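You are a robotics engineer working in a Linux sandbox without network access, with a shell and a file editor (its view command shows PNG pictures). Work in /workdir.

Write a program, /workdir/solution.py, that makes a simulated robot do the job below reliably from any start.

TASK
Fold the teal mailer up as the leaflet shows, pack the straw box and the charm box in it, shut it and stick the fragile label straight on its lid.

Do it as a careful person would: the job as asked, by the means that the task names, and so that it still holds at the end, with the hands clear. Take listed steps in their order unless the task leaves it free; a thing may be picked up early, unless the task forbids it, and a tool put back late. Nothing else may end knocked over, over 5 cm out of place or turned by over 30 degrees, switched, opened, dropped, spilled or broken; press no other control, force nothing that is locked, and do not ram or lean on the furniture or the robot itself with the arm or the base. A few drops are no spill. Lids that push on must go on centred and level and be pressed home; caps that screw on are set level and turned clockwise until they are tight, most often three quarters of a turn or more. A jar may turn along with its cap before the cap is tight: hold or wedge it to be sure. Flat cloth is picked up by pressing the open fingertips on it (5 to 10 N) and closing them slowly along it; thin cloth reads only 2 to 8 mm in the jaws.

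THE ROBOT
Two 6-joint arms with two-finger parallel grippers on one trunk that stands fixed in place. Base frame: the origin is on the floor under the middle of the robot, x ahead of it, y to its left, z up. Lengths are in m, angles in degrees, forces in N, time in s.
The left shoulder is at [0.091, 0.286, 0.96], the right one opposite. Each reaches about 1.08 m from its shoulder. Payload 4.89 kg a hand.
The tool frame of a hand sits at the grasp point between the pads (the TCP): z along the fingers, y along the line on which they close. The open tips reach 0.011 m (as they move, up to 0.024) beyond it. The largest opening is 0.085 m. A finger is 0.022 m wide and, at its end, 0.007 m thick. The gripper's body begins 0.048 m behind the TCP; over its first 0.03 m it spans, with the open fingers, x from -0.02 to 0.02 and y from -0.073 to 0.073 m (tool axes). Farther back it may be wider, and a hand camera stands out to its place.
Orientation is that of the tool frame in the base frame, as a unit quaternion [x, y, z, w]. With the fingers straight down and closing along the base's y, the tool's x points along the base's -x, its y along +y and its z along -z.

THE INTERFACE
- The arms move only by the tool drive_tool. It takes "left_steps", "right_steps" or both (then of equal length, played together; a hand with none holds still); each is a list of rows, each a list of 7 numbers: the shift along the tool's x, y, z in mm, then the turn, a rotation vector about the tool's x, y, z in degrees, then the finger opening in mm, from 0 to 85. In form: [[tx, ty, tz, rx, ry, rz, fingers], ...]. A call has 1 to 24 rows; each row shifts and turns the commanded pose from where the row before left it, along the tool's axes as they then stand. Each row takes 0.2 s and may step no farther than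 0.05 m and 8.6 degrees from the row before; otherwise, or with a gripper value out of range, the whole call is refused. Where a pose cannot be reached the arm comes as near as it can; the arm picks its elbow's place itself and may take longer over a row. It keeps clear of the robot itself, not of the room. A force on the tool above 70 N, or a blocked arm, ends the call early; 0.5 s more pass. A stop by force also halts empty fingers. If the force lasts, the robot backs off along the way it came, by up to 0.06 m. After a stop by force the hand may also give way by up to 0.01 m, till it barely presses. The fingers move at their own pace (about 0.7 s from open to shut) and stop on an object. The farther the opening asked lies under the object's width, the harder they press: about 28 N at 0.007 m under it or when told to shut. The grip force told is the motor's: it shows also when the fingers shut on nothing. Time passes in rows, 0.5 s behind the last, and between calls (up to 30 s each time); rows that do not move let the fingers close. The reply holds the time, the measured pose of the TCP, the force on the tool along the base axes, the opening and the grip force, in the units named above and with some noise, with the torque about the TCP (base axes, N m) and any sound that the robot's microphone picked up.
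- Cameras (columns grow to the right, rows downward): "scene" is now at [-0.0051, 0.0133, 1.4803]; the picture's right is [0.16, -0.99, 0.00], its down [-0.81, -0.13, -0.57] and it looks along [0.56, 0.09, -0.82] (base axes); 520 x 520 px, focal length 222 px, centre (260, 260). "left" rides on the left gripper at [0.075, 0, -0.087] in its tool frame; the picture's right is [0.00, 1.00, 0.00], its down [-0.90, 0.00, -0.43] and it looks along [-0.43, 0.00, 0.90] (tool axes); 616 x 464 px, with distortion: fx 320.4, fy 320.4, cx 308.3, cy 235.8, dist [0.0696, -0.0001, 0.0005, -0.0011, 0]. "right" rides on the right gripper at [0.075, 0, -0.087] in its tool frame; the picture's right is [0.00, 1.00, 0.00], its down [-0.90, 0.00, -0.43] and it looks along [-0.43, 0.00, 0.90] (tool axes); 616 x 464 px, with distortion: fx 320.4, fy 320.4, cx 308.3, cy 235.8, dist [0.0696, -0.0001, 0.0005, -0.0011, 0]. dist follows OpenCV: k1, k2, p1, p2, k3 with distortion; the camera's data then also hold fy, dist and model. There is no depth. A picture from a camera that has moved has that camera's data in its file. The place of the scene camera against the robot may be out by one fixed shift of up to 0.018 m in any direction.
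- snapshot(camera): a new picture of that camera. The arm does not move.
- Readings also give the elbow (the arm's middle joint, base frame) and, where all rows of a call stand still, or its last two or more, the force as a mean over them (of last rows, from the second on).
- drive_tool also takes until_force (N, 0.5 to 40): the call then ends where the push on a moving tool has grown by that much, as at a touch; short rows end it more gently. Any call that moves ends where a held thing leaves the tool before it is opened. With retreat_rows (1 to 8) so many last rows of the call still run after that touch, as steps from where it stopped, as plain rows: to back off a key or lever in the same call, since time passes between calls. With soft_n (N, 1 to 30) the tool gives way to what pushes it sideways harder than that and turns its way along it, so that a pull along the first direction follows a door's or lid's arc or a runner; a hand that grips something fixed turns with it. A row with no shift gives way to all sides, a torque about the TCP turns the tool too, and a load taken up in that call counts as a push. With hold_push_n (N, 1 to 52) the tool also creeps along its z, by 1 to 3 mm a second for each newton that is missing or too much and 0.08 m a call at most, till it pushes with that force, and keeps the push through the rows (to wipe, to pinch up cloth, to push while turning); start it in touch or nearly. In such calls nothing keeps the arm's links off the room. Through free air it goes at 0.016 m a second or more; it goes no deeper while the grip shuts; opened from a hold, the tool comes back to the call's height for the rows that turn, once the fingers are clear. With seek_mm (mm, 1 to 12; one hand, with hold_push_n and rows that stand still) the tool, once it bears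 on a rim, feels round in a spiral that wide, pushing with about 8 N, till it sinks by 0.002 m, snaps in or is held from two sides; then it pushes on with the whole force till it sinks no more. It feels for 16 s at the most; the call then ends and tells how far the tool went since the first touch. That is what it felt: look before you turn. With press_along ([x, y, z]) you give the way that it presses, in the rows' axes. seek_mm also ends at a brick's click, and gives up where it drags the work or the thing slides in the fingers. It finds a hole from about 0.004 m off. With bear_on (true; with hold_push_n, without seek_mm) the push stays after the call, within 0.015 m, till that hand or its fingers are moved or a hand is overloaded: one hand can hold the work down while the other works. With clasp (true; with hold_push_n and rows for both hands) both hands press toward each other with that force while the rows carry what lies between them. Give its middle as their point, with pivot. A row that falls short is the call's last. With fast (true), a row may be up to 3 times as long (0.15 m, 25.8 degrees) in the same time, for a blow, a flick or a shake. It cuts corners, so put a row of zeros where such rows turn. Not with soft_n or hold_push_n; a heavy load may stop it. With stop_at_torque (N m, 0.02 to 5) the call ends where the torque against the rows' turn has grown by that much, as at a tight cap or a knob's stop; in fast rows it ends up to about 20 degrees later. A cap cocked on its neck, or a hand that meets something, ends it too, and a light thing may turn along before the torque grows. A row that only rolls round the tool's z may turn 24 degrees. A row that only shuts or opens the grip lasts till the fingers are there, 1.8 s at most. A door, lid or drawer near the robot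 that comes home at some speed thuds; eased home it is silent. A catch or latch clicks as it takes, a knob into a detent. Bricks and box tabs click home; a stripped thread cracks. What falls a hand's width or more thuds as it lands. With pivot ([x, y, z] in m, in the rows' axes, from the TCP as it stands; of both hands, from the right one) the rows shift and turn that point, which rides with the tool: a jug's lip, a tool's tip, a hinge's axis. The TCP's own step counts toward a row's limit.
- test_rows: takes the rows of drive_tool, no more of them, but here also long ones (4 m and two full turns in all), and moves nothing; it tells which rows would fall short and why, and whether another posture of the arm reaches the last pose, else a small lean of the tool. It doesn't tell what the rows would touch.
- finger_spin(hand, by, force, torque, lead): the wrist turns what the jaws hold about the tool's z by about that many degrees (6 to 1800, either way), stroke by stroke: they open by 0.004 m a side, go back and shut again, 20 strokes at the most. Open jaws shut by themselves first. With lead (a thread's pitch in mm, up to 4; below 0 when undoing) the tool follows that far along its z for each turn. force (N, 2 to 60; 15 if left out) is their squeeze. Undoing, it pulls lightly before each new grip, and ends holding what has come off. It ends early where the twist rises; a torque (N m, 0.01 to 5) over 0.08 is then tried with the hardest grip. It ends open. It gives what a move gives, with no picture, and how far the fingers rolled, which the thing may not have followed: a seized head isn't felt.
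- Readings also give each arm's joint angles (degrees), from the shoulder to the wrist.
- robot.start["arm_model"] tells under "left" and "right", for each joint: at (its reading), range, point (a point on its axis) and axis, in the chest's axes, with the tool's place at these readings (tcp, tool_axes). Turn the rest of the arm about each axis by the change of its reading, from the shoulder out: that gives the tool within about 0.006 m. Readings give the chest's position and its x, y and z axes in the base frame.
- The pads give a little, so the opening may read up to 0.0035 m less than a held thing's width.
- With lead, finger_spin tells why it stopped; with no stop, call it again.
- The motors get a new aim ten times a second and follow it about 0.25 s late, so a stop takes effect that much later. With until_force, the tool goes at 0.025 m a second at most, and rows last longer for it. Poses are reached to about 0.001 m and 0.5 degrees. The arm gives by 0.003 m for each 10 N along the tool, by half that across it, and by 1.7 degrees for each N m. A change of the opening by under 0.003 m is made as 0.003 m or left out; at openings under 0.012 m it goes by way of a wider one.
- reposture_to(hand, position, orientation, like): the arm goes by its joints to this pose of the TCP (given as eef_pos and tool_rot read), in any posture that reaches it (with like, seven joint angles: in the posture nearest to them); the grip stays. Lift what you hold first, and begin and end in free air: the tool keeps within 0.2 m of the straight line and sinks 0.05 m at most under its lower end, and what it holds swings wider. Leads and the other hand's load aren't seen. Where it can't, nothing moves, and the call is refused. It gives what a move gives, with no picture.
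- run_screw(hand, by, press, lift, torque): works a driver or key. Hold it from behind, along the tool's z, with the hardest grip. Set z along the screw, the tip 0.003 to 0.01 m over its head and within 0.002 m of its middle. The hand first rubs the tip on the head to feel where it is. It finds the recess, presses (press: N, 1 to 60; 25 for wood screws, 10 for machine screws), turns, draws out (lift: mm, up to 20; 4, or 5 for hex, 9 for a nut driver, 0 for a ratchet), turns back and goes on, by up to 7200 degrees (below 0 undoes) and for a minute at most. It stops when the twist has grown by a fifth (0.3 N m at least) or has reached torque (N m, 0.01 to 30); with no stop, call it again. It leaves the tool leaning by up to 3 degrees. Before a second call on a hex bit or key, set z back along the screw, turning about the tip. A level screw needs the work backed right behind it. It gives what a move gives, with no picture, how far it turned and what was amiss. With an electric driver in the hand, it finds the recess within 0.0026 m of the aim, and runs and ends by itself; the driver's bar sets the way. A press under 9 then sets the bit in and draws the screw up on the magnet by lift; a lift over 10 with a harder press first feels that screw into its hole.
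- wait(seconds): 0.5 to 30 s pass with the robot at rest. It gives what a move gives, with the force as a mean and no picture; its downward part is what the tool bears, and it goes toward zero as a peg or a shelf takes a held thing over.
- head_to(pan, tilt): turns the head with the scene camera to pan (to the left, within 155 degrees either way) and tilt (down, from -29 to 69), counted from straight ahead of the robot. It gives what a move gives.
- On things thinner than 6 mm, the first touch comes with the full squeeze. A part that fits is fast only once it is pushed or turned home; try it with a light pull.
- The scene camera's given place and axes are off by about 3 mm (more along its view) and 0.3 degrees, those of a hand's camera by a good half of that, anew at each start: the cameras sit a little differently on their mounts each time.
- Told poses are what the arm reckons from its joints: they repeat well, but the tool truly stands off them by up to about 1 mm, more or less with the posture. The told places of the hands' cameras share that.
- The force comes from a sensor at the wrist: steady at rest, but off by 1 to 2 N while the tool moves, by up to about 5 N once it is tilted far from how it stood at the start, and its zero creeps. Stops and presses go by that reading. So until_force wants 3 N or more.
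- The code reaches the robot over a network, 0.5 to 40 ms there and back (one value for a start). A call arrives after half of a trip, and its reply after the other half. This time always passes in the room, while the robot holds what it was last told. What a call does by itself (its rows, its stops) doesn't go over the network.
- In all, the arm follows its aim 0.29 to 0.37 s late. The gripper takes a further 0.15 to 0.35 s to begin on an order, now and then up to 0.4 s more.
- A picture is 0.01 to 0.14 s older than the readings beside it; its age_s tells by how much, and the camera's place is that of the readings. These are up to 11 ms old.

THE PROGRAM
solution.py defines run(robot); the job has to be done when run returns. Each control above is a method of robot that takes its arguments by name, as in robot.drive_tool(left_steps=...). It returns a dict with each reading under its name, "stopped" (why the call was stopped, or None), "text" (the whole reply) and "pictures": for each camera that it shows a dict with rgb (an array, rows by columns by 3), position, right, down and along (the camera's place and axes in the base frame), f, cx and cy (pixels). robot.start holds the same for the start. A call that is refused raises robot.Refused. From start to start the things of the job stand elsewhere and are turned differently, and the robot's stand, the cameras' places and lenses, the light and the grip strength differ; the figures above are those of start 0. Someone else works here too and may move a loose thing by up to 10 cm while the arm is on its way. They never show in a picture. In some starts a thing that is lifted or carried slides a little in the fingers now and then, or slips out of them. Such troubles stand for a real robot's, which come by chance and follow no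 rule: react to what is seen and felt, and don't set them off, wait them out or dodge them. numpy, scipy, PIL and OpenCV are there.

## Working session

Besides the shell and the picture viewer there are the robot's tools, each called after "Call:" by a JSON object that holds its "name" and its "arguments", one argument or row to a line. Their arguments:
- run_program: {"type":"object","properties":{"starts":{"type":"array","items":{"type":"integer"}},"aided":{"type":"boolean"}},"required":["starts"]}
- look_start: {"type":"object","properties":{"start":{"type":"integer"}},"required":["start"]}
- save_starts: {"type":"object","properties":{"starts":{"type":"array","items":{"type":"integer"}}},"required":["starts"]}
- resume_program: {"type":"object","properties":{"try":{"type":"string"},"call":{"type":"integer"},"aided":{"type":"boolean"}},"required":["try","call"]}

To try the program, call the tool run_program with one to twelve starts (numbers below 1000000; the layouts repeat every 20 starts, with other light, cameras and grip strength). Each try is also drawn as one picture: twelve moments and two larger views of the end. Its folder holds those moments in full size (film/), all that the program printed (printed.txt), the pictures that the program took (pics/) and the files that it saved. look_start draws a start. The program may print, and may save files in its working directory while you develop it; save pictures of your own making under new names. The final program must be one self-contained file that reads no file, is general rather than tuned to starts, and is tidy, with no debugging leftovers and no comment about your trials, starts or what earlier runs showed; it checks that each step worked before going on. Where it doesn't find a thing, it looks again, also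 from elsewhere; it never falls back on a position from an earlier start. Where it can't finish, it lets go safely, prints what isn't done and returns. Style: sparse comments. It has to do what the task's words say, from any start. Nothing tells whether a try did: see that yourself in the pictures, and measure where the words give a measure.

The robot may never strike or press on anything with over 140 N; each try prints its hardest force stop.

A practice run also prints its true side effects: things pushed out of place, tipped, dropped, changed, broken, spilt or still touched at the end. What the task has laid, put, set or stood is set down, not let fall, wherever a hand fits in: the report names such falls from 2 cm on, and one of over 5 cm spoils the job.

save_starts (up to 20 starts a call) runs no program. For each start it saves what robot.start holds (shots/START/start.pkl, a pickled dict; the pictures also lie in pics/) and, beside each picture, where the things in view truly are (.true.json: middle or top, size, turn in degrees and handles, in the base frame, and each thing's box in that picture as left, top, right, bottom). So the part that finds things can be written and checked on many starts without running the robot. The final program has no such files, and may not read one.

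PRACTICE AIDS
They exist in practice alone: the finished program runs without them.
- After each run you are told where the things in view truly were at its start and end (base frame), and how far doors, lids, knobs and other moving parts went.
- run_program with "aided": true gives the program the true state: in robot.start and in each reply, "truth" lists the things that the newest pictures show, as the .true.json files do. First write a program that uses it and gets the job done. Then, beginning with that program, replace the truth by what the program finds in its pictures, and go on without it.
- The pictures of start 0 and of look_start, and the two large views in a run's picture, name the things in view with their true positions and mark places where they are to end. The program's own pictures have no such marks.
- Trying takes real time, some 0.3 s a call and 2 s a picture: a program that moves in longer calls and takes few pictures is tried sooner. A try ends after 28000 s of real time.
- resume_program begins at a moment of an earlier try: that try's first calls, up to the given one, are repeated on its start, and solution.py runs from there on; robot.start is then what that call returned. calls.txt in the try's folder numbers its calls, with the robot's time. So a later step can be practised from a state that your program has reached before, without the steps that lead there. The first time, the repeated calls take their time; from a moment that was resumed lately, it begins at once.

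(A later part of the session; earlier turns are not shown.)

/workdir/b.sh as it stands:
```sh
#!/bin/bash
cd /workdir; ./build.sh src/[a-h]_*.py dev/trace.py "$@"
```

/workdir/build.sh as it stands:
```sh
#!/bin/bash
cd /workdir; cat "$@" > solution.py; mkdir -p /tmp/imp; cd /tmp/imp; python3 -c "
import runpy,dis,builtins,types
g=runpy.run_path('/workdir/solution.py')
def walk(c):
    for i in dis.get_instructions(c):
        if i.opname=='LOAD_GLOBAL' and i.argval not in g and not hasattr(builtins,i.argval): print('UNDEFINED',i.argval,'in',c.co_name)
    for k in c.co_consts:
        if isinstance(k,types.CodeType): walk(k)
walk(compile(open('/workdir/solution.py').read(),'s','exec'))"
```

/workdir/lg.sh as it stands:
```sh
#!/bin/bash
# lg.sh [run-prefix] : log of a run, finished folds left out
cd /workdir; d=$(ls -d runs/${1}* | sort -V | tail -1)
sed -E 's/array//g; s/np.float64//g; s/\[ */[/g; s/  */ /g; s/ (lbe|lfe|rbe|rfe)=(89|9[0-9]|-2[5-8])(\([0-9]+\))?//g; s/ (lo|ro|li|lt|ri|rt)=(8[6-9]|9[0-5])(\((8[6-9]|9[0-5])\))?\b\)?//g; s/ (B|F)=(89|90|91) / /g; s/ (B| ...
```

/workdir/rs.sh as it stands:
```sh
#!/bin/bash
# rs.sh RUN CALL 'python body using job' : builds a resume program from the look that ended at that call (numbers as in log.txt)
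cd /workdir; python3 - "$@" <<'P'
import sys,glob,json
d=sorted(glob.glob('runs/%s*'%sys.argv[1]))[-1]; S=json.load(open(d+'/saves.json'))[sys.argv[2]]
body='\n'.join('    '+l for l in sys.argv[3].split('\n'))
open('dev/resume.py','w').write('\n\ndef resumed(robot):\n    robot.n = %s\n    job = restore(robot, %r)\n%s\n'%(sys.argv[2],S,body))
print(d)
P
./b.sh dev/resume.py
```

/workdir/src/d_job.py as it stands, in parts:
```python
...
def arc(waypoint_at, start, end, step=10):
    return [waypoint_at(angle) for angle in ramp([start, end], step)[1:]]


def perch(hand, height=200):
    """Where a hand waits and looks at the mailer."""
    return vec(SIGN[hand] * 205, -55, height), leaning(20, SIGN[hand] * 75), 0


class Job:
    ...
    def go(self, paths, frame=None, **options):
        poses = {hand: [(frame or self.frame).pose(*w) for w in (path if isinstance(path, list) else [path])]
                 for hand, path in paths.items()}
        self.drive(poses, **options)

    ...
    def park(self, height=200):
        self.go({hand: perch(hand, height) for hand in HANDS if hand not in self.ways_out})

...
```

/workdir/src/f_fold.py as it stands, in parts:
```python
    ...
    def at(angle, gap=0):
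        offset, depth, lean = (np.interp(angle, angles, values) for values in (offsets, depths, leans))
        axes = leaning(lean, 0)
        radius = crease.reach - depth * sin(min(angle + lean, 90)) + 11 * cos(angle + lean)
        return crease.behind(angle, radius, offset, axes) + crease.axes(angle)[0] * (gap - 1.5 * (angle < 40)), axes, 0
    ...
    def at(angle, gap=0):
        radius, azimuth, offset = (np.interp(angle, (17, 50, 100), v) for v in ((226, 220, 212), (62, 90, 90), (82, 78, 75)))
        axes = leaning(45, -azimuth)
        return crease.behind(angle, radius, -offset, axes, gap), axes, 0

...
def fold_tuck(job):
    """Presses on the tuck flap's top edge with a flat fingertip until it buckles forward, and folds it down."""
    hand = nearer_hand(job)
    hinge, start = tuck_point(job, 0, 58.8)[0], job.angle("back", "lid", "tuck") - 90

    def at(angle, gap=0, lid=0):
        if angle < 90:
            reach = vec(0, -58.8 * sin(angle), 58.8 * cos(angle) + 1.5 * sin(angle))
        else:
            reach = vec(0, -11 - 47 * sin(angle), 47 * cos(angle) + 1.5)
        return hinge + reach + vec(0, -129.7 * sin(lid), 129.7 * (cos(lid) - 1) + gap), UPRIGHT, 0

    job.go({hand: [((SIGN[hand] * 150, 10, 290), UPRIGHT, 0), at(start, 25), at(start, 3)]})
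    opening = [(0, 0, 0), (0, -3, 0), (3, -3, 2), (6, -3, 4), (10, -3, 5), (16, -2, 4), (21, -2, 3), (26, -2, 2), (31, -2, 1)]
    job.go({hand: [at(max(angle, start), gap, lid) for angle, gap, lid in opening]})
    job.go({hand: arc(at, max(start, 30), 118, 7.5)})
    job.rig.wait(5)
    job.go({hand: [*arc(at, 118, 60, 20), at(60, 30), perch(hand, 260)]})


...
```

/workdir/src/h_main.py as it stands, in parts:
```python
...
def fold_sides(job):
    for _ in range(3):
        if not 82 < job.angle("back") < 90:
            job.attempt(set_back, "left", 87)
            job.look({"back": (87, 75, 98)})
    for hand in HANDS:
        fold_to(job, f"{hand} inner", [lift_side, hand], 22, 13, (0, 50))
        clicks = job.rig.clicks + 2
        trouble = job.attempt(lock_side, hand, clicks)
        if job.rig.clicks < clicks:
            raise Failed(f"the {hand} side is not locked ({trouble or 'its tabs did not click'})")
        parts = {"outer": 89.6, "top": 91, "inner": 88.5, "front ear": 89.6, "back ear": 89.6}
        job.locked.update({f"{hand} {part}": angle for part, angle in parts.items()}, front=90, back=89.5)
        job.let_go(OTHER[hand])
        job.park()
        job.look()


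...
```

```bash
cd /workdir && ./lg.sh 065 | cut -c1-170 | awk 'NR<12 || /LOOK|SPOT|TROUBLE|>>|fold_tuck|roll_side/' | head -100
```

```text
#141 roll_side:1064 | l[-249 -43 36][-2 0 0] w0 r[43 -67 36][0 -1 8] w3 | [0 -1 2] B=84 li=25
#142 roll_side:1065 | l[-235 -43 6][-2 -1 0] w0 r[43 -68 36][0 0 8] w3 | [0 -1 2] B=84 li=25
#143 roll_side:1068 | l[-79 -6 108][-2 0 3] w0 r[43 -67 36][0 0 8] w3 | [1 -1 1] li=48 lo=80 lt=11
#144 roll_side:1068 | l[-102 -6 86][-2 0 1] w0 r[43 -68 36][2 0 8] w3 | [1 -1 1] B=84 li=27 lt=3
#145 roll_side:1069 | l[-111 -6 75][-2 0 2] w31 r[43 -68 36][2 0 8] w3 | [1 -1 1] B=84 li=31 lt=4
#146 roll_side:1072 | l[-99 -6 65][-3 -1 6] w28 r[43 -68 36][0 0 7] w3 | [1 -1 1] B=84 lfe=103 li=50 lt=30
#147 roll_side:1072 | l[-99 -6 57][-1 -1 6] w22 r[43 -68 36][1 1 6] w3 | [1 -1 1] B=84 li=50 lt=72
#148 roll_side:1072 | l[-92 -6 47][-1 0 3] w41 r[43 -68 36][1 0 7] w3 | [1 -1 1] B=84 li=43 lt=71
#149 roll_side:1072 | l[-86 -6 34][-1 0 3] w55 r[43 -68 36][0 0 7] w3 | [1 -1 1] B=84 li=45 lt=73
#150 roll_side:1072 | l[-96 -6 25][1 0 2] w27 r[44 -68 36][1 0 8] w3 | [1 -2 1] B=85 li=66
#151 roll_side:1073 | l[-97 -6 25][0 0 1] w29 r[43 -68 36][0 0 7] w3 | [0 -2 1] B=85 li=66
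#152 roll_side:1074 | l[-104 -6 26][4 -1 0] w16 r[43 -68 36][-2 0 8] w3 | [-1 -2 2] B=85 li=103 lt=70
#153 roll_side:1075 | l[-105 -6 27][-3 -1 2] w9 r[43 -68 36][-1 0 8] w3 | [0 -1 1] B=85 li=110 lt=70
#154 roll_side:1078 | l[-104 -6 26][0 0 0] w13 r[43 -68 36][1 0 6] w3 | [0 -2 2] B=85 li=105 lt=74
 >> 156 heard: click, click
#164 LOOK resumed:1546 moved [0.8 -1.1] -0.0 err [-1 -1 1] sup ['272/281', '57/68', '102/113'] 0.8s |
#176 LOOK fold_to:1346 moved [1.1 0.1] 0.4 err [-1 -1 2] sup ['200/209', '17/19', '109/114'] 0.9s | ri=27(48) ro=0(2) rt=0(11)
#177 roll_side:1064 | l[-106 1 37][-1 0 6] w10 r[248 -43 35][0 0 2] w0 | [-1 -1 2] B=88 ri=24
#178 roll_side:1065 | l[-106 1 37][-1 -1 10] w10 r[234 -43 5][1 0 2] w0 | [-1 -1 1] B=88 ri=24
#179 roll_side:1068 | l[-106 1 37][-2 -2 7] w10 r[79 -6 107][1 -1 3] w0 | [-1 -1 2] ri=39 rt=8
#180 roll_side:1068 | l[-107 0 37][-2 -2 9] w10 r[101 -6 84][2 -1 2] w0 | [-1 -1 2] B=88 ri=27 rt=4
#181 roll_side:1069 | l[-107 0 37][-1 1 5] w10 r[111 -6 73][0 0 4] w31 | [-1 -1 2] B=88 ri=31 rt=5
#182 roll_side:1072 | l[-107 0 37][-4 -2 11] w10 r[99 -6 63][3 -2 7] w29 | [-2 -1 1] B=88 ri=47 rt=39
#183 roll_side:1072 | l[-106 0 37][-3 -1 10] w10 r[98 -6 55][-1 -1 6] w23 | [-2 -1 1] B=88 ri=43 rt=80
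#184 roll_side:1072 | l[-106 0 37][-3 -1 6] w10 r[91 -6 45][0 0 4] w41 | [-2 -1 1] ri=39 rt=78
#185 roll_side:1072 | l[-106 1 37][-2 1 7] w10 r[84 -7 32][0 -1 3] w54 | [-1 -1 1] ri=40 rt=80
#186 roll_side:1072 | l[-106 1 37][-2 -1 10] w10 r[95 -7 24][-1 0 2] w27 | [-1 -1 1] ri=57 rt=99
#187 roll_side:1073 | l[-105 1 37][-1 0 7] w10 r[97 -7 23][1 -2 0] w28 | [0 -1 2] ri=60 rt=99
#188 roll_side:1074 | l[-105 1 37][1 0 7] w10 r[102 -7 26][-5 1 2] w17 | [1 -1 2] ri=98 rt=73
#189 roll_side:1075 | l[-105 1 37][-1 0 7] w10 r[105 -7 25][1 0 3] w10 | [0 -1 1] ri=111 rt=69
#190 roll_side:1078 | l[-105 1 37][-1 -1 10] w10 r[104 -7 23][0 0 0] w14 | [0 -1 1] ri=109 rt=69
 >> 195 heard: click, click
#203 LOOK resumed:1552 moved [-0.8 -0.8] -0.5 err [0 -1 1] sup ['262/272', '53/62', '52/65'] 1.0s | F=90(86)(93)
#205 SPOT straw box (([-332.2, 68.2, 0. ]), -5.1) true (([-332.2, 66.7, 8.8]), -5.0, 0)
#214 SPOT straw box (([-0.3, -5.7, 0. ]), -0.3) true (([0.4, -7.5, 11.8]), 0.0, 0)
#220 SPOT straw box (([-0.8, 38.7, 0. ]), 0.2) true (([-0.3, 36.6, 11.8]), 0.0, 0)
#222 SPOT charm box (([-325. , 172.1, 0. ]), 6.7) true (([-324.8, 171.5, 9.8]), 6.0, 0)
#231 SPOT charm box (([0.1, -15.9, 0. ]), -0.4) true (([-0.1, -17.5, 12.8]), 0.0, 0)
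#235 LOOK pack_boxes:1407 moved [-0. -0.1] -0.0 err [1 -1 1] sup ['264/272', '55/72', '55/74'] 0.9s | F=90(86)(93)
#247 LOOK fold_to:1346 moved [0.4 -0.3] -0.1 err [0 -1 1] sup ['257/265', '59/78', '61/78'] 1.3s | lw=2(86)(93) rw=95(99)
#259 LOOK fold_to:1346 moved [0.2 -1.2] 0.6 err [0 -1 1] sup ['261/269', '62/64', '60/82'] 1.5s | lw=98(86)(93) rw=95(99)
#260 fold_tuck:1130 | l[0 70 257][-1 0 0] w0 r[204 -56 259][0 0 1] w0 | [0 -1 1] lw=100 rw=99
#261 fold_tuck:1132 | l[0 37 252][-2 -1 16] w0 r[204 -56 259][0 0 1] w0 | [0 -1 1] lw=100 L=8 rw=99 T=2
#262 fold_tuck:1133 | l[0 17 177][-2 -2 7] w0 r[204 -56 259][0 0 2] w0 | [0 -1 5] -0 t3 lw=99 L=3 rw=99 T=115
#264 fold_tuck:1135 | l[-205 -55 259][-1 0 0] w0 r[204 -56 259][0 -1 1] w0 | [1 0 1] lw=99 rw=99 T=67
#267 LOOK fold_to:1346 moved [0.7 1.2] -0.1 err [1 -1 1] sup ['280/294', '59/77', '59/81'] 1.1s | lw=99(86)(93) rw=96(99) T=50(67)
#268 fold_tuck:1130 | l[0 24 238][-1 0 0] w0 r[203 -57 259][0 0 1] w0 | [1 -1 1] lw=99 rw=99 T=67
#269 fold_tuck:1132 | l[0 23 232][-1 0 1] w0 r[203 -56 259][0 0 1] w0 | [1 -1 1] lw=99 rw=99 T=67
#270 fold_tuck:1133 | l[0 17 178][-2 -2 8] w0 r[203 -57 259][0 0 1] w0 | [1 -1 5] -0 t3 lw=99 L=4 rw=99 T=115
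#272 fold_tuck:1135 | l[-205 -55 259][-1 0 0] w0 r[203 -57 259][0 0 2] w0 | [1 0 1] lw=99 rw=99 T=68
#275 LOOK fold_to:1346 moved [0.2 1.1] -0.0 err [0 -1 1] sup ['255/266', '59/77', '58/80'] 1.1s | lw=99(86)(93) rw=95(99) T=50(68)
#276 fold_tuck:1130 | l[0 24 237][0 0 0] w0 r[204 -58 259][0 0 2] w0 | [0 -1 1] lw=99 rw=99 T=68
#277 fold_tuck:1132 | l[-1 22 232][-1 0 0] w0 r[203 -58 259][0 -1 1] w0 | [0 -1 1] lw=99 rw=99 T=68
#278 fold_tuck:1133 | l[0 16 178][-2 -2 8] w0 r[203 -58 259][0 0 1] w0 | [0 -1 4] -0 t3 lw=99 L=4 rw=99 T=115
#280 fold_tuck:1135 | l[-205 -55 258][-1 -1 1] w0 r[203 -58 259][0 -1 1] w0 | [1 0 1] lw=99 rw=99 T=69
#283 LOOK fold_to:1346 moved [0.4 0.9] 0.1 err [0 -1 1] sup ['253/264', '59/77', '59/80'] 1.2s | lw=99(86)(93) rw=96(99) T=50(69)
 fold_to(job, "tuck", [fold_tuck], 67, 55, (0, 90))
```

```bash
cd /workdir && cat tools/see.py; cat tools/replay.py; python3 tools/see.py 065 267
```

```text
exec(open('/workdir/tools/replay.py').read())
S=shots(sys.argv[1]); j,V=relook(look_of(S,int(sys.argv[2])))
if V is None: V={c:j.view(c) for c in j.L}
ims=[]
for c,v in V.items():
    if c=='scene':
        p=v.project(j.frame.world((0,40,40))).astype(int); x,y=np.clip(p-(103,77),0,310); ims.append(draw(v,j.card,3)[3*y:3*y+464,3*x:3*x+616])
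    else: ims.append(draw(v,j.card))
sheet(ims,3)
exec(open('/workdir/tools/lib.py').read())
_TN = {'front wall': 'front', 'back wall': 'back', 'lid': 'lid', 'tuck flap': 'tuck'}
for _s in HANDS:
    _TN.update({_s + ' outer wall': _s + ' outer', _s + ' wall top': _s + ' top', _s + ' inner wall': _s + ' inner', _s + ' lid wing': _s + ' wing', _s + ' front ear': _s + ' front ear', _s + ' back ear': _s + ' back ear'})
def shots(run):
    d=sorted(glob.glob('/workdir/runs/%s*'%run))[-1]; return pickle.load(open(d+'/shots.pkl','rb'))
def view_of(x):
    c=Camera(x['camera']!='scene'); c.mount=x['mount'].copy()
    if 'cast' in x: c.cast,c.greys=x['cast']
    return View({**x['picture'],'rgb':cv2.imdecode(x['picture']['rgb'],1)},c,x['hands'])
def look_of(S,n):
    last=[x for x in S if x['n']==n][-1]; return [x for x in S if x.get('look',-1)==last.get('look',-2)] or [last]
def true_angles(x): return {v:x['truth']['teal mailer '+k]['now'] for k,v in _TN.items() if 'teal mailer '+k in x['truth']}
def card_of(x): return Card(Frame(*x['frame']),x['angles'])
exec(open('/workdir/src/d_job.py').read())
def short(n): return ''.join(w[0] for w in n.split()) if ' ' in n else n[0].upper()
class Replay(Job):
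    def __init__(s,L):
        s.L={x['camera']:x for x in L[:3]}; s.card=card_of(L[0]); s.cameras=s.L; s.locked=L[0].get('locked',{})
    def park(s,h): pass
    def view(s,c,picture=None): return view_of(s.L[c])
def relook(L,quiet=False):
    j=Replay(L); t=time.time()
    try: V=dict(zip(j.L,j.look(L[0].get('expected'))))
    except Failed as e: print(L[-1]['n'],'FAILED',e); return j,None
    T=true_angles(L[-1]); m=L[-1]['truth'].get('teal mailer'); sup=[j.card.support([v]) for v in V.values()]
    if not quiet: print(L[-1]['n'],m and j.frame.local(1000*vec(*m['centre'])).round(1),m and round(wrap(m['yaw']-j.frame.yaw),1),['%d/%d'%(x.sum(),len(x)) for x in sup],'%.1fs'%(time.time()-t),' '.join('%s=%.1f(%.1f)'%(short(k),j.angle(k),T.get(k,np.nan)) for k in NAMES[1:] if abs(j.angle(k)-T.get(k,0))>0.9))
    return j,V
def looks(S):
    for k in sorted({x['look'] for x in S if 'look' in x}): yield [x for x in S if x.get('look')==k]
267 [ 0.6 -1.1  0.8] -0.4 ['280/294', '59/77', '59/81'] 1.6s T=50.3(67.0) lt=91.0(89.9) li=88.5(89.5) rt=91.0(93.0) ri=88.5(86.4) rw=95.7(98.8)
```

View /workdir/view/a.png

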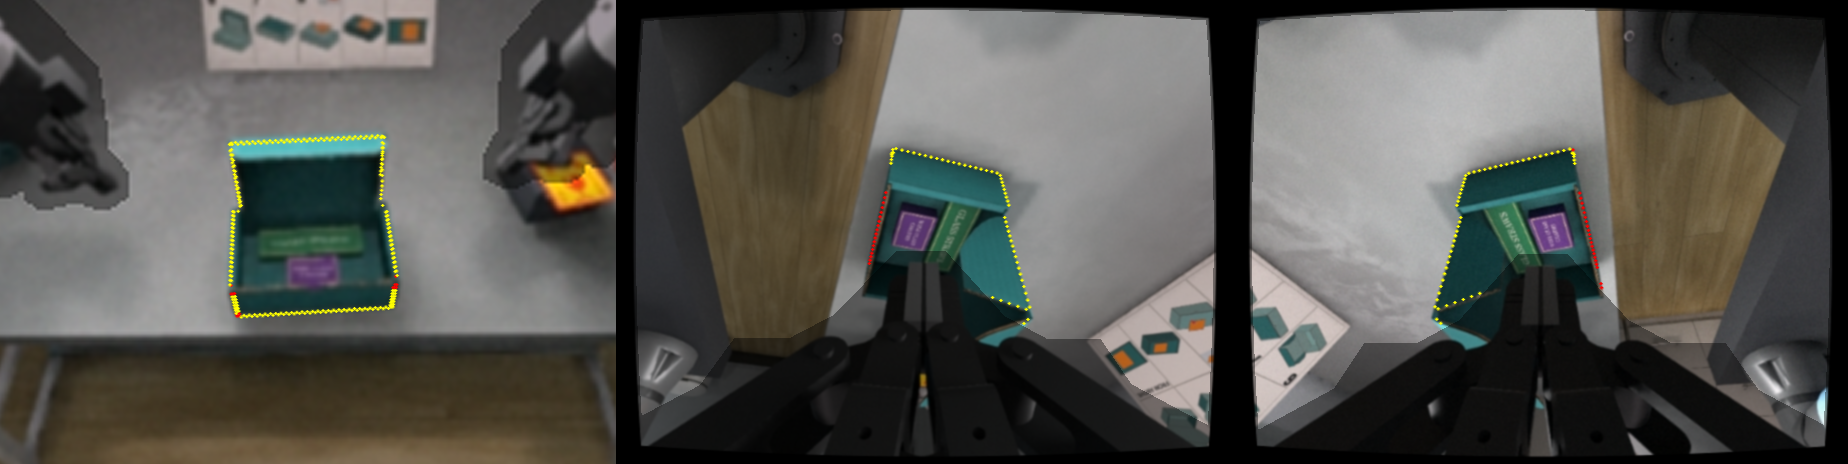

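```bash
cd /workdir && python3 - <<'E'
p='src/f_fold.py'; s=open(p).read()
s=s.replace('''    job.go({hand: [*arc(at, 118, 60, 20), at(60, 30), perch(hand, 260)]})
''','''    job.go({hand: [*arc(at, 118, 60, 20), at(60, 30), perch(hand, 330)]})
    job.park(330)
''')
open(p,'w').write(s)
p='src/h_main.py'; s=open(p).read()
s=s.replace('[fold_tuck], 67, 55, (0, 90))','[fold_tuck], 67, 48, (0, 90))').replace('[lift_side, hand], 22, 13,','[lift_side, hand], 25, 18,')
open(p,'w').write(s)
E
./rs.sh 065_start6 259 'fold_to(job, "tuck", [fold_tuck], 67, 48, (0, 90))
for _, stage in STAGES[7:]: stage(job)'; grep -n "snapshot" runs/065_start6/calls.txt | sed -n '1,400p' | tail -12
```

```text
runs/065_start6
257:257 520.7 s snapshot
258:258 520.9 s snapshot
259:259 521.0 s snapshot
265:265 540.7 s snapshot
266:266 540.8 s snapshot
267:267 541.0 s snapshot
273:273 559.8 s snapshot
274:274 560.0 s snapshot
275:275 560.1 s snapshot
281:281 578.8 s snapshot
282:282 578.9 s snapshot
283:283 579.0 s snapshot
```

Call:
{"name": "resume_program", "arguments": {
  "try": "065_start6",
  "call": 259,
  "aided": true
}}

```text
start 6: the program ran to its end; ended at 631 s after 46 calls; force stops 0; side effects: none; picture: runs/066_start6/film.png
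truly, at the start (base frame, m): teal mailer middle [0.547, -0.01, 0.741], turned -60.0 degrees; straw box middle [0.523, 0.354, 0.749], turned -92.0 degrees; teal mailer inside top [0.55, -0.008, 0.743], turned -60.0 degrees; charm box middle [0.628, 0.352, 0.75], turned -81.0 degrees; fragile label middle [0.578, -0.358, 0.815], turned -76.0 degrees; label feeder middle [0.615, -0.349, 0.777], turned -76.0 degrees; teal mailer right inner wall middle [0.652, -0.194, 0.741], turned to 0.0 degrees (shut 90.0, open 0.0); teal mailer right wall top middle [0.635, -0.163, 0.741], turned to 0.0 degrees (shut 90.0, open 0.0); teal mailer right outer wall middle [0.617, -0.132, 0.741], turned to 0.0 degrees (shut 90.0, open 0.0); teal mailer right back ear middle [0.699, -0.078, 0.741], turned to 0.0 degrees (shut 90.0, open 0.0); teal mailer left inner wall middle [0.441, 0.174, 0.741], turned to 0.0 degrees (shut 90.0, open 0.0); teal mailer right front ear middle [0.529, -0.176, 0.741], turned to -0.0 degrees (shut 90.0, open 0.0); teal mailer left back ear middle [0.564, 0.156, 0.741], turned to 0.0 degrees (shut 90.0, open 0.0); teal mailer left wall top middle [0.458, 0.143, 0.741], turned to 0.0 degrees (shut 90.0, open 0.0); teal mailer left outer wall middle [0.476, 0.112, 0.741], turned to 0.0 degrees (shut 90.0, open 0.0); teal mailer left lid wing middle [0.658, 0.194, 0.741], turned to 0.0 degrees (shut 90.0, open 0.0)
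truly, at the end (base frame, m): fragile label middle [0.472, -0.002, 0.806], turned -86.0 degrees; teal mailer right wall top middle [0.477, -0.087, 0.806], turned to 92.8 degrees (shut 90.0, open 0.0); teal mailer left wall top middle [0.467, 0.123, 0.807], turned to 89.8 degrees (shut 90.0, open 0.0); teal mailer right outer wall middle [0.478, -0.091, 0.774], turned to 89.6 degrees (shut 90.0, open 0.0); teal mailer left outer wall middle [0.466, 0.126, 0.774], turned to 89.6 degrees (shut 90.0, open 0.0); teal mailer right lid wing middle [0.477, -0.076, 0.78], turned to 98.6 degrees (shut 90.0, open 0.0); teal mailer left lid wing middle [0.468, 0.111, 0.78], turned to 99.3 degrees (shut 90.0, open 0.0); teal mailer left inner wall middle [0.467, 0.119, 0.775], turned to 89.6 degrees (shut 90.0, open 0.0); teal mailer right inner wall middle [0.477, -0.084, 0.774], turned to 86.5 degrees (shut 90.0, open 0.0); teal mailer lid middle [0.473, 0.018, 0.804], turned to 91.5 degrees (shut 90.0, open 0.0); teal mailer front wall middle [0.405, 0.014, 0.774], turned to 89.5 degrees (shut 90.0, open 0.0); teal mailer tuck flap middle [0.409, 0.014, 0.773], turned to 88.1 degrees (shut 90.0, open 0.0); label feeder middle [0.615, -0.349, 0.777], turned -76.0 degrees; teal mailer back wall middle [0.538, 0.021, 0.774], turned to 90.5 degrees (shut 90.0, open 0.0)
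truly, parts that move: teal mailer right inner wall turns from 90 (shut) to 0 (open) degrees: 0 at the start, 0 to 110.8 on the way, 86.5 at the end; teal mailer right wall top turns from 90 (shut) to 0 (open) degrees: 0 at the start, 0 to 93 on the way, 92.8 at the end; teal mailer right outer wall turns from 90 (shut) to 0 (open) degrees: 0 at the start, -0.1 to 90.6 on the way, 89.6 at the end; teal mailer right back ear turns from 90 (shut) to 0 (open) degrees: 0 at the start, 0 to 97.3 on the way, 89.6 at the end; teal mailer left inner wall turns from 90 (shut) to 0 (open) degrees: 0 at the start, 0 to 110 on the way, 89.6 at the end; teal mailer right front ear turns from 90 (shut) to 0 (open) degrees: -0 at the start, -0 to 95.6 on the way, 89.6 at the end; teal mailer left back ear turns from 90 (shut) to 0 (open) degrees: 0 at the start, 0 to 97.2 on the way, 89.6 at the end; teal mailer left wall top turns from 90 (shut) to 0 (open) degrees: 0 at the start, 0 to 92.4 on the way, 89.8 at the end
```

```bash
cd /workdir && ./lg.sh 066 | cut -c1-170; cat runs/066_start6/printed.txt
```

```text
#260 fold_tuck:1130 | l[0 70 257][0 0 1] w0 r[204 -56 259][0 0 1] w0 | [0 -1 1] lw=100 rw=99
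#261 fold_tuck:1132 | l[0 37 252][-2 -1 17] w0 r[204 -56 259][0 0 1] w0 | [0 -1 2] lw=100 L=8 rw=99 T=2
#262 fold_tuck:1133 | l[0 17 178][-2 -2 8] w0 r[204 -56 259][0 0 1] w0 | [0 -1 5] -0 t3 lw=99 L=2 rw=99 T=115
#263 wait | l[0 17 178][-1 -2 7] w0 r[204 -56 259][0 0 1] w0 | [0 0 5] -0 t3 lw=99 L=2 rw=99 T=115
#264 fold_tuck:1135 | l[-206 -55 329][-1 0 0] w0 r[204 -55 259][0 0 1] w0 | [0 0 1] lw=99 rw=99 T=67
#265 park:614 | l[-205 -55 329][-1 0 0] w0 r[205 -55 330][0 -1 1] w0 | [0 0 1] lw=99 rw=99 T=67
#268 LOOK fold_to:1347 moved [0.2 1.5] 0.0 err [0 -1 1] -1 t0 sup ['285/294', '87/99', '91/104'] 1.3s | lw=98(86)(93) rw=96(99) T=67
#269 shut:1144 | l[-206 -57 329][-1 0 0] w0 r[87 80 21][0 0 2] w0 | [0 -1 1] -1 t0 rw=99 T=67
#270 shut:1165 | l[70 45 231][-1 0 0] w50 r[88 80 21][0 -1 2] w0 | [0 -1 1] -1 t0 lw=99 rw=99 T=67
#271 shut:1166 | l[69 44 188][0 0 3] w51 r[87 80 21][0 -1 2] w0 | [0 -1 1] -1 t0 lw=99 rw=99 T=101
#272 shut:1167 | l[69 -38 93][-1 1 2] w51 r[87 80 21][0 -1 2] w0 | [0 -1 1] -1 t0 lw=99 L=69 rw=99 T=102
#273 shut:1170 | l[69 -43 66][-2 -1 12] w51 r[87 80 21][0 -1 2] w0 | [0 -1 1] -1 t0 lw=99 L=90 rw=99 T=89
#274 wait | l[69 -43 66][-2 -1 11] w51 r[87 80 21][0 0 2] w0 | [1 -1 1] -1 t0 lw=99 L=91 rw=99 T=89
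#275 shut:1174 | l[70 -26 115][0 0 0] w50 r[87 80 21][0 0 2] w0 | [1 -1 1] -1 t0 lw=99 L=91 rw=99 T=89
#276 let_go:668 | l[70 -27 115][-1 0 0] w50 r[199 70 149][0 -1 1] w0 | [1 -1 1] -1 t0 lw=99 L=91 rw=99 T=89
#277 park:614 | l[-206 -55 199][-1 0 0] w0 r[205 -54 199][0 0 1] w0 | [1 -1 1] -1 t0 lw=99 L=91 rw=99
#280 LOOK shut_lid:1422 moved [0.1 -0.9] 0.1 err [1 -1 1] -1 t0 sup ['258/269', '46/58', '45/59'] 0.5s | lw=98 L=91(86)(93) rw=96(99) T=89
#281 hover:1187 | l[-206 -54 199][-1 0 0] w0 r[378 104 206][0 0 1] w0 | lw=99 L=91 rw=99 T=89
#282 SPOT label (([382.5, 83.3, 75. ]), 10.2) true (([382. , 81.4, 74.8]), 10.4, 0)
#283 peel:1307 | l[-206 -54 199][-1 0 1] w0 r[446 58 100][0 0 2] w46 | lw=99 L=91 T=89
#284 peel:1308 | l[-206 -54 199][-1 0 1] w0 r[416 52 82][1 0 2] w46 | lw=99 L=91 T=89
#285 peel:1309 | l[-206 -54 199][-1 0 1] w0 r[415 53 82][-1 0 3] w0 | lw=99 L=91 T=89
#286 peel:1310 | l[-206 -54 199][-1 0 1] w0 r[415 53 107][0 0 1] w0 | lw=99 L=91 T=89
#287 peel:1311 | l[-206 -54 199][-1 0 0] w0 r[417 43 162][0 0 1] w0 | lw=99 L=91 T=89
#288 lay:1322 | l[-71 10 199][-1 0 1] w0 r[33 -37 143][0 0 2] w0 | lw=99 L=91 T=89
#290 lay:1324 | l[-71 10 200][-1 0 1] w0 r[47 -36 75][1 0 2] w0 | lw=99 L=91 rw=99 T=89
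#292 lay:1325 | l[8 1 71][-1 -3 14] w0 r[47 -36 73][0 2 -5] w0 | lw=99 L=91 rw=99 T=88
#293 lay:1326 | l[8 1 71][-1 -1 13] w0 r[205 -55 200][1 0 1] w0 | lw=99 L=91 rw=99 T=88
#294 lay:1327 | l[8 1 95][-1 0 1] w0 r[205 -55 200][0 0 1] w0 | lw=99 L=91 rw=99 T=88
#295 rub_down:1337 | l[20 1 69][-1 0 1] w0 r[205 -55 200][0 0 2] w0 | lw=99 L=91 rw=99 T=88
#296 rub_down:1339 | l[20 1 66][-3 -2 12] w0 r[205 -55 201][1 0 2] w0 | lw=99 L=92 rw=99 T=88
#299 rub_down:1342 | l[-10 -29 80][-1 0 0] w0 r[205 -55 200][0 -1 1] w0 | lw=99 L=92 rw=99 T=88
#300 rub_down:1343 | l[50 1 190][0 0 0] w0 r[205 -55 200][0 -1 1] w0 | lw=99 L=92 rw=99 T=88
#302 park:614 | l[-205 -55 199][-1 -1 0] w0 r[205 -55 200][0 0 1] w0 | L=92 rw=99 T=88
#305 LOOK label_lid:1434 moved [-0.1 0.7] -0.5 err sup ['258/269', '46/57', '49/62'] 0.6s | lw=98 L=91(86)(93) rw=96(99) T=89
mounts [([0.8, 8.2, 2.1, -0.1, 0. , -0. ]), ([0.9, 0.7, -0.4, -0.1, -0.1, -0.1]), ([-0.3, -0.3, -0.2, 0.1, 0.1, 0. ])]
```

View /workdir/runs/066_start6/film.png

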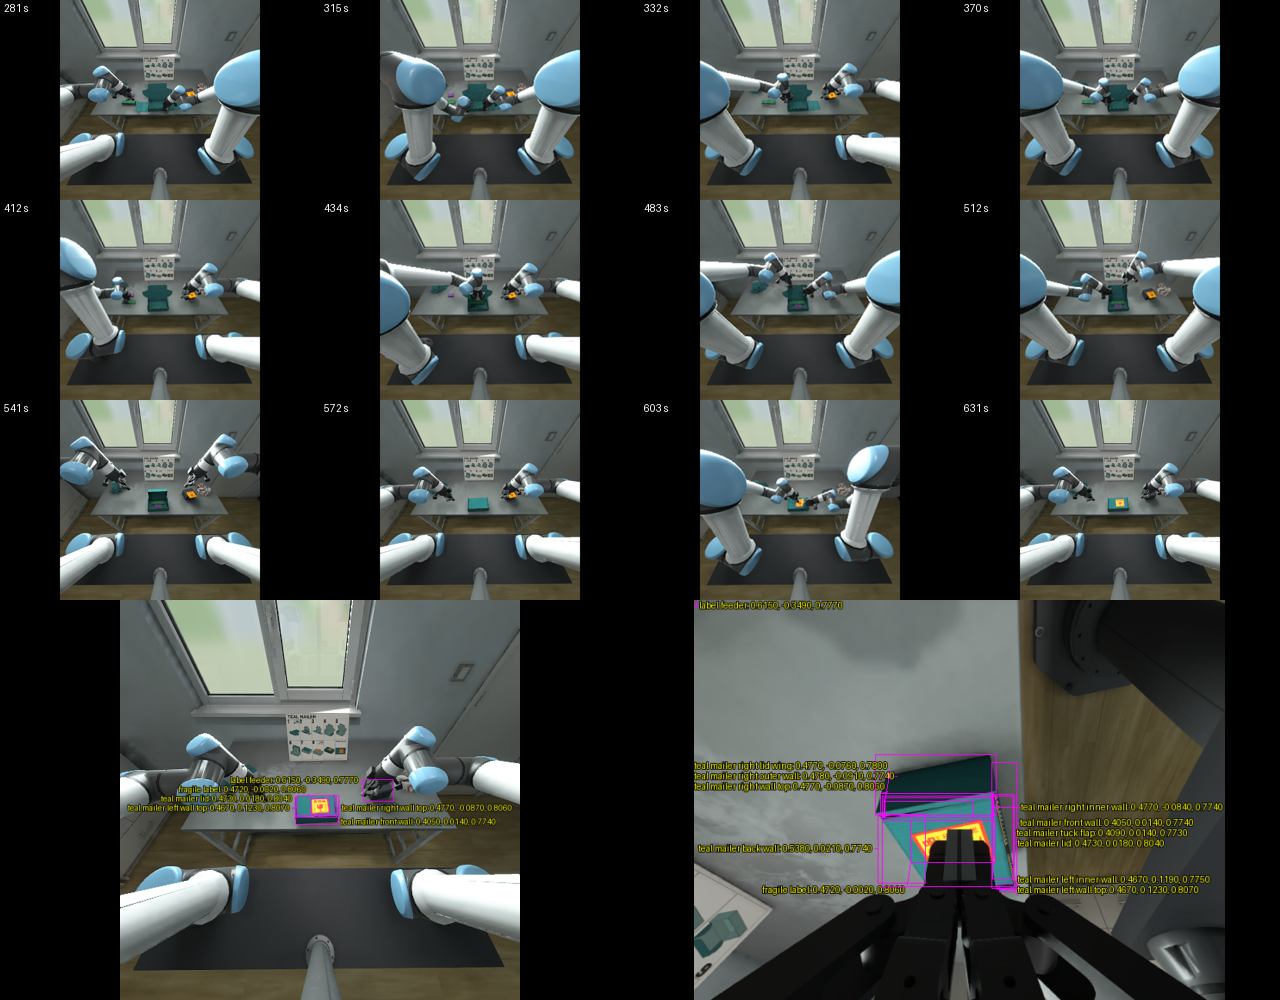

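```bash
cd /workdir; ./b.sh
```

```text
(no output)
```

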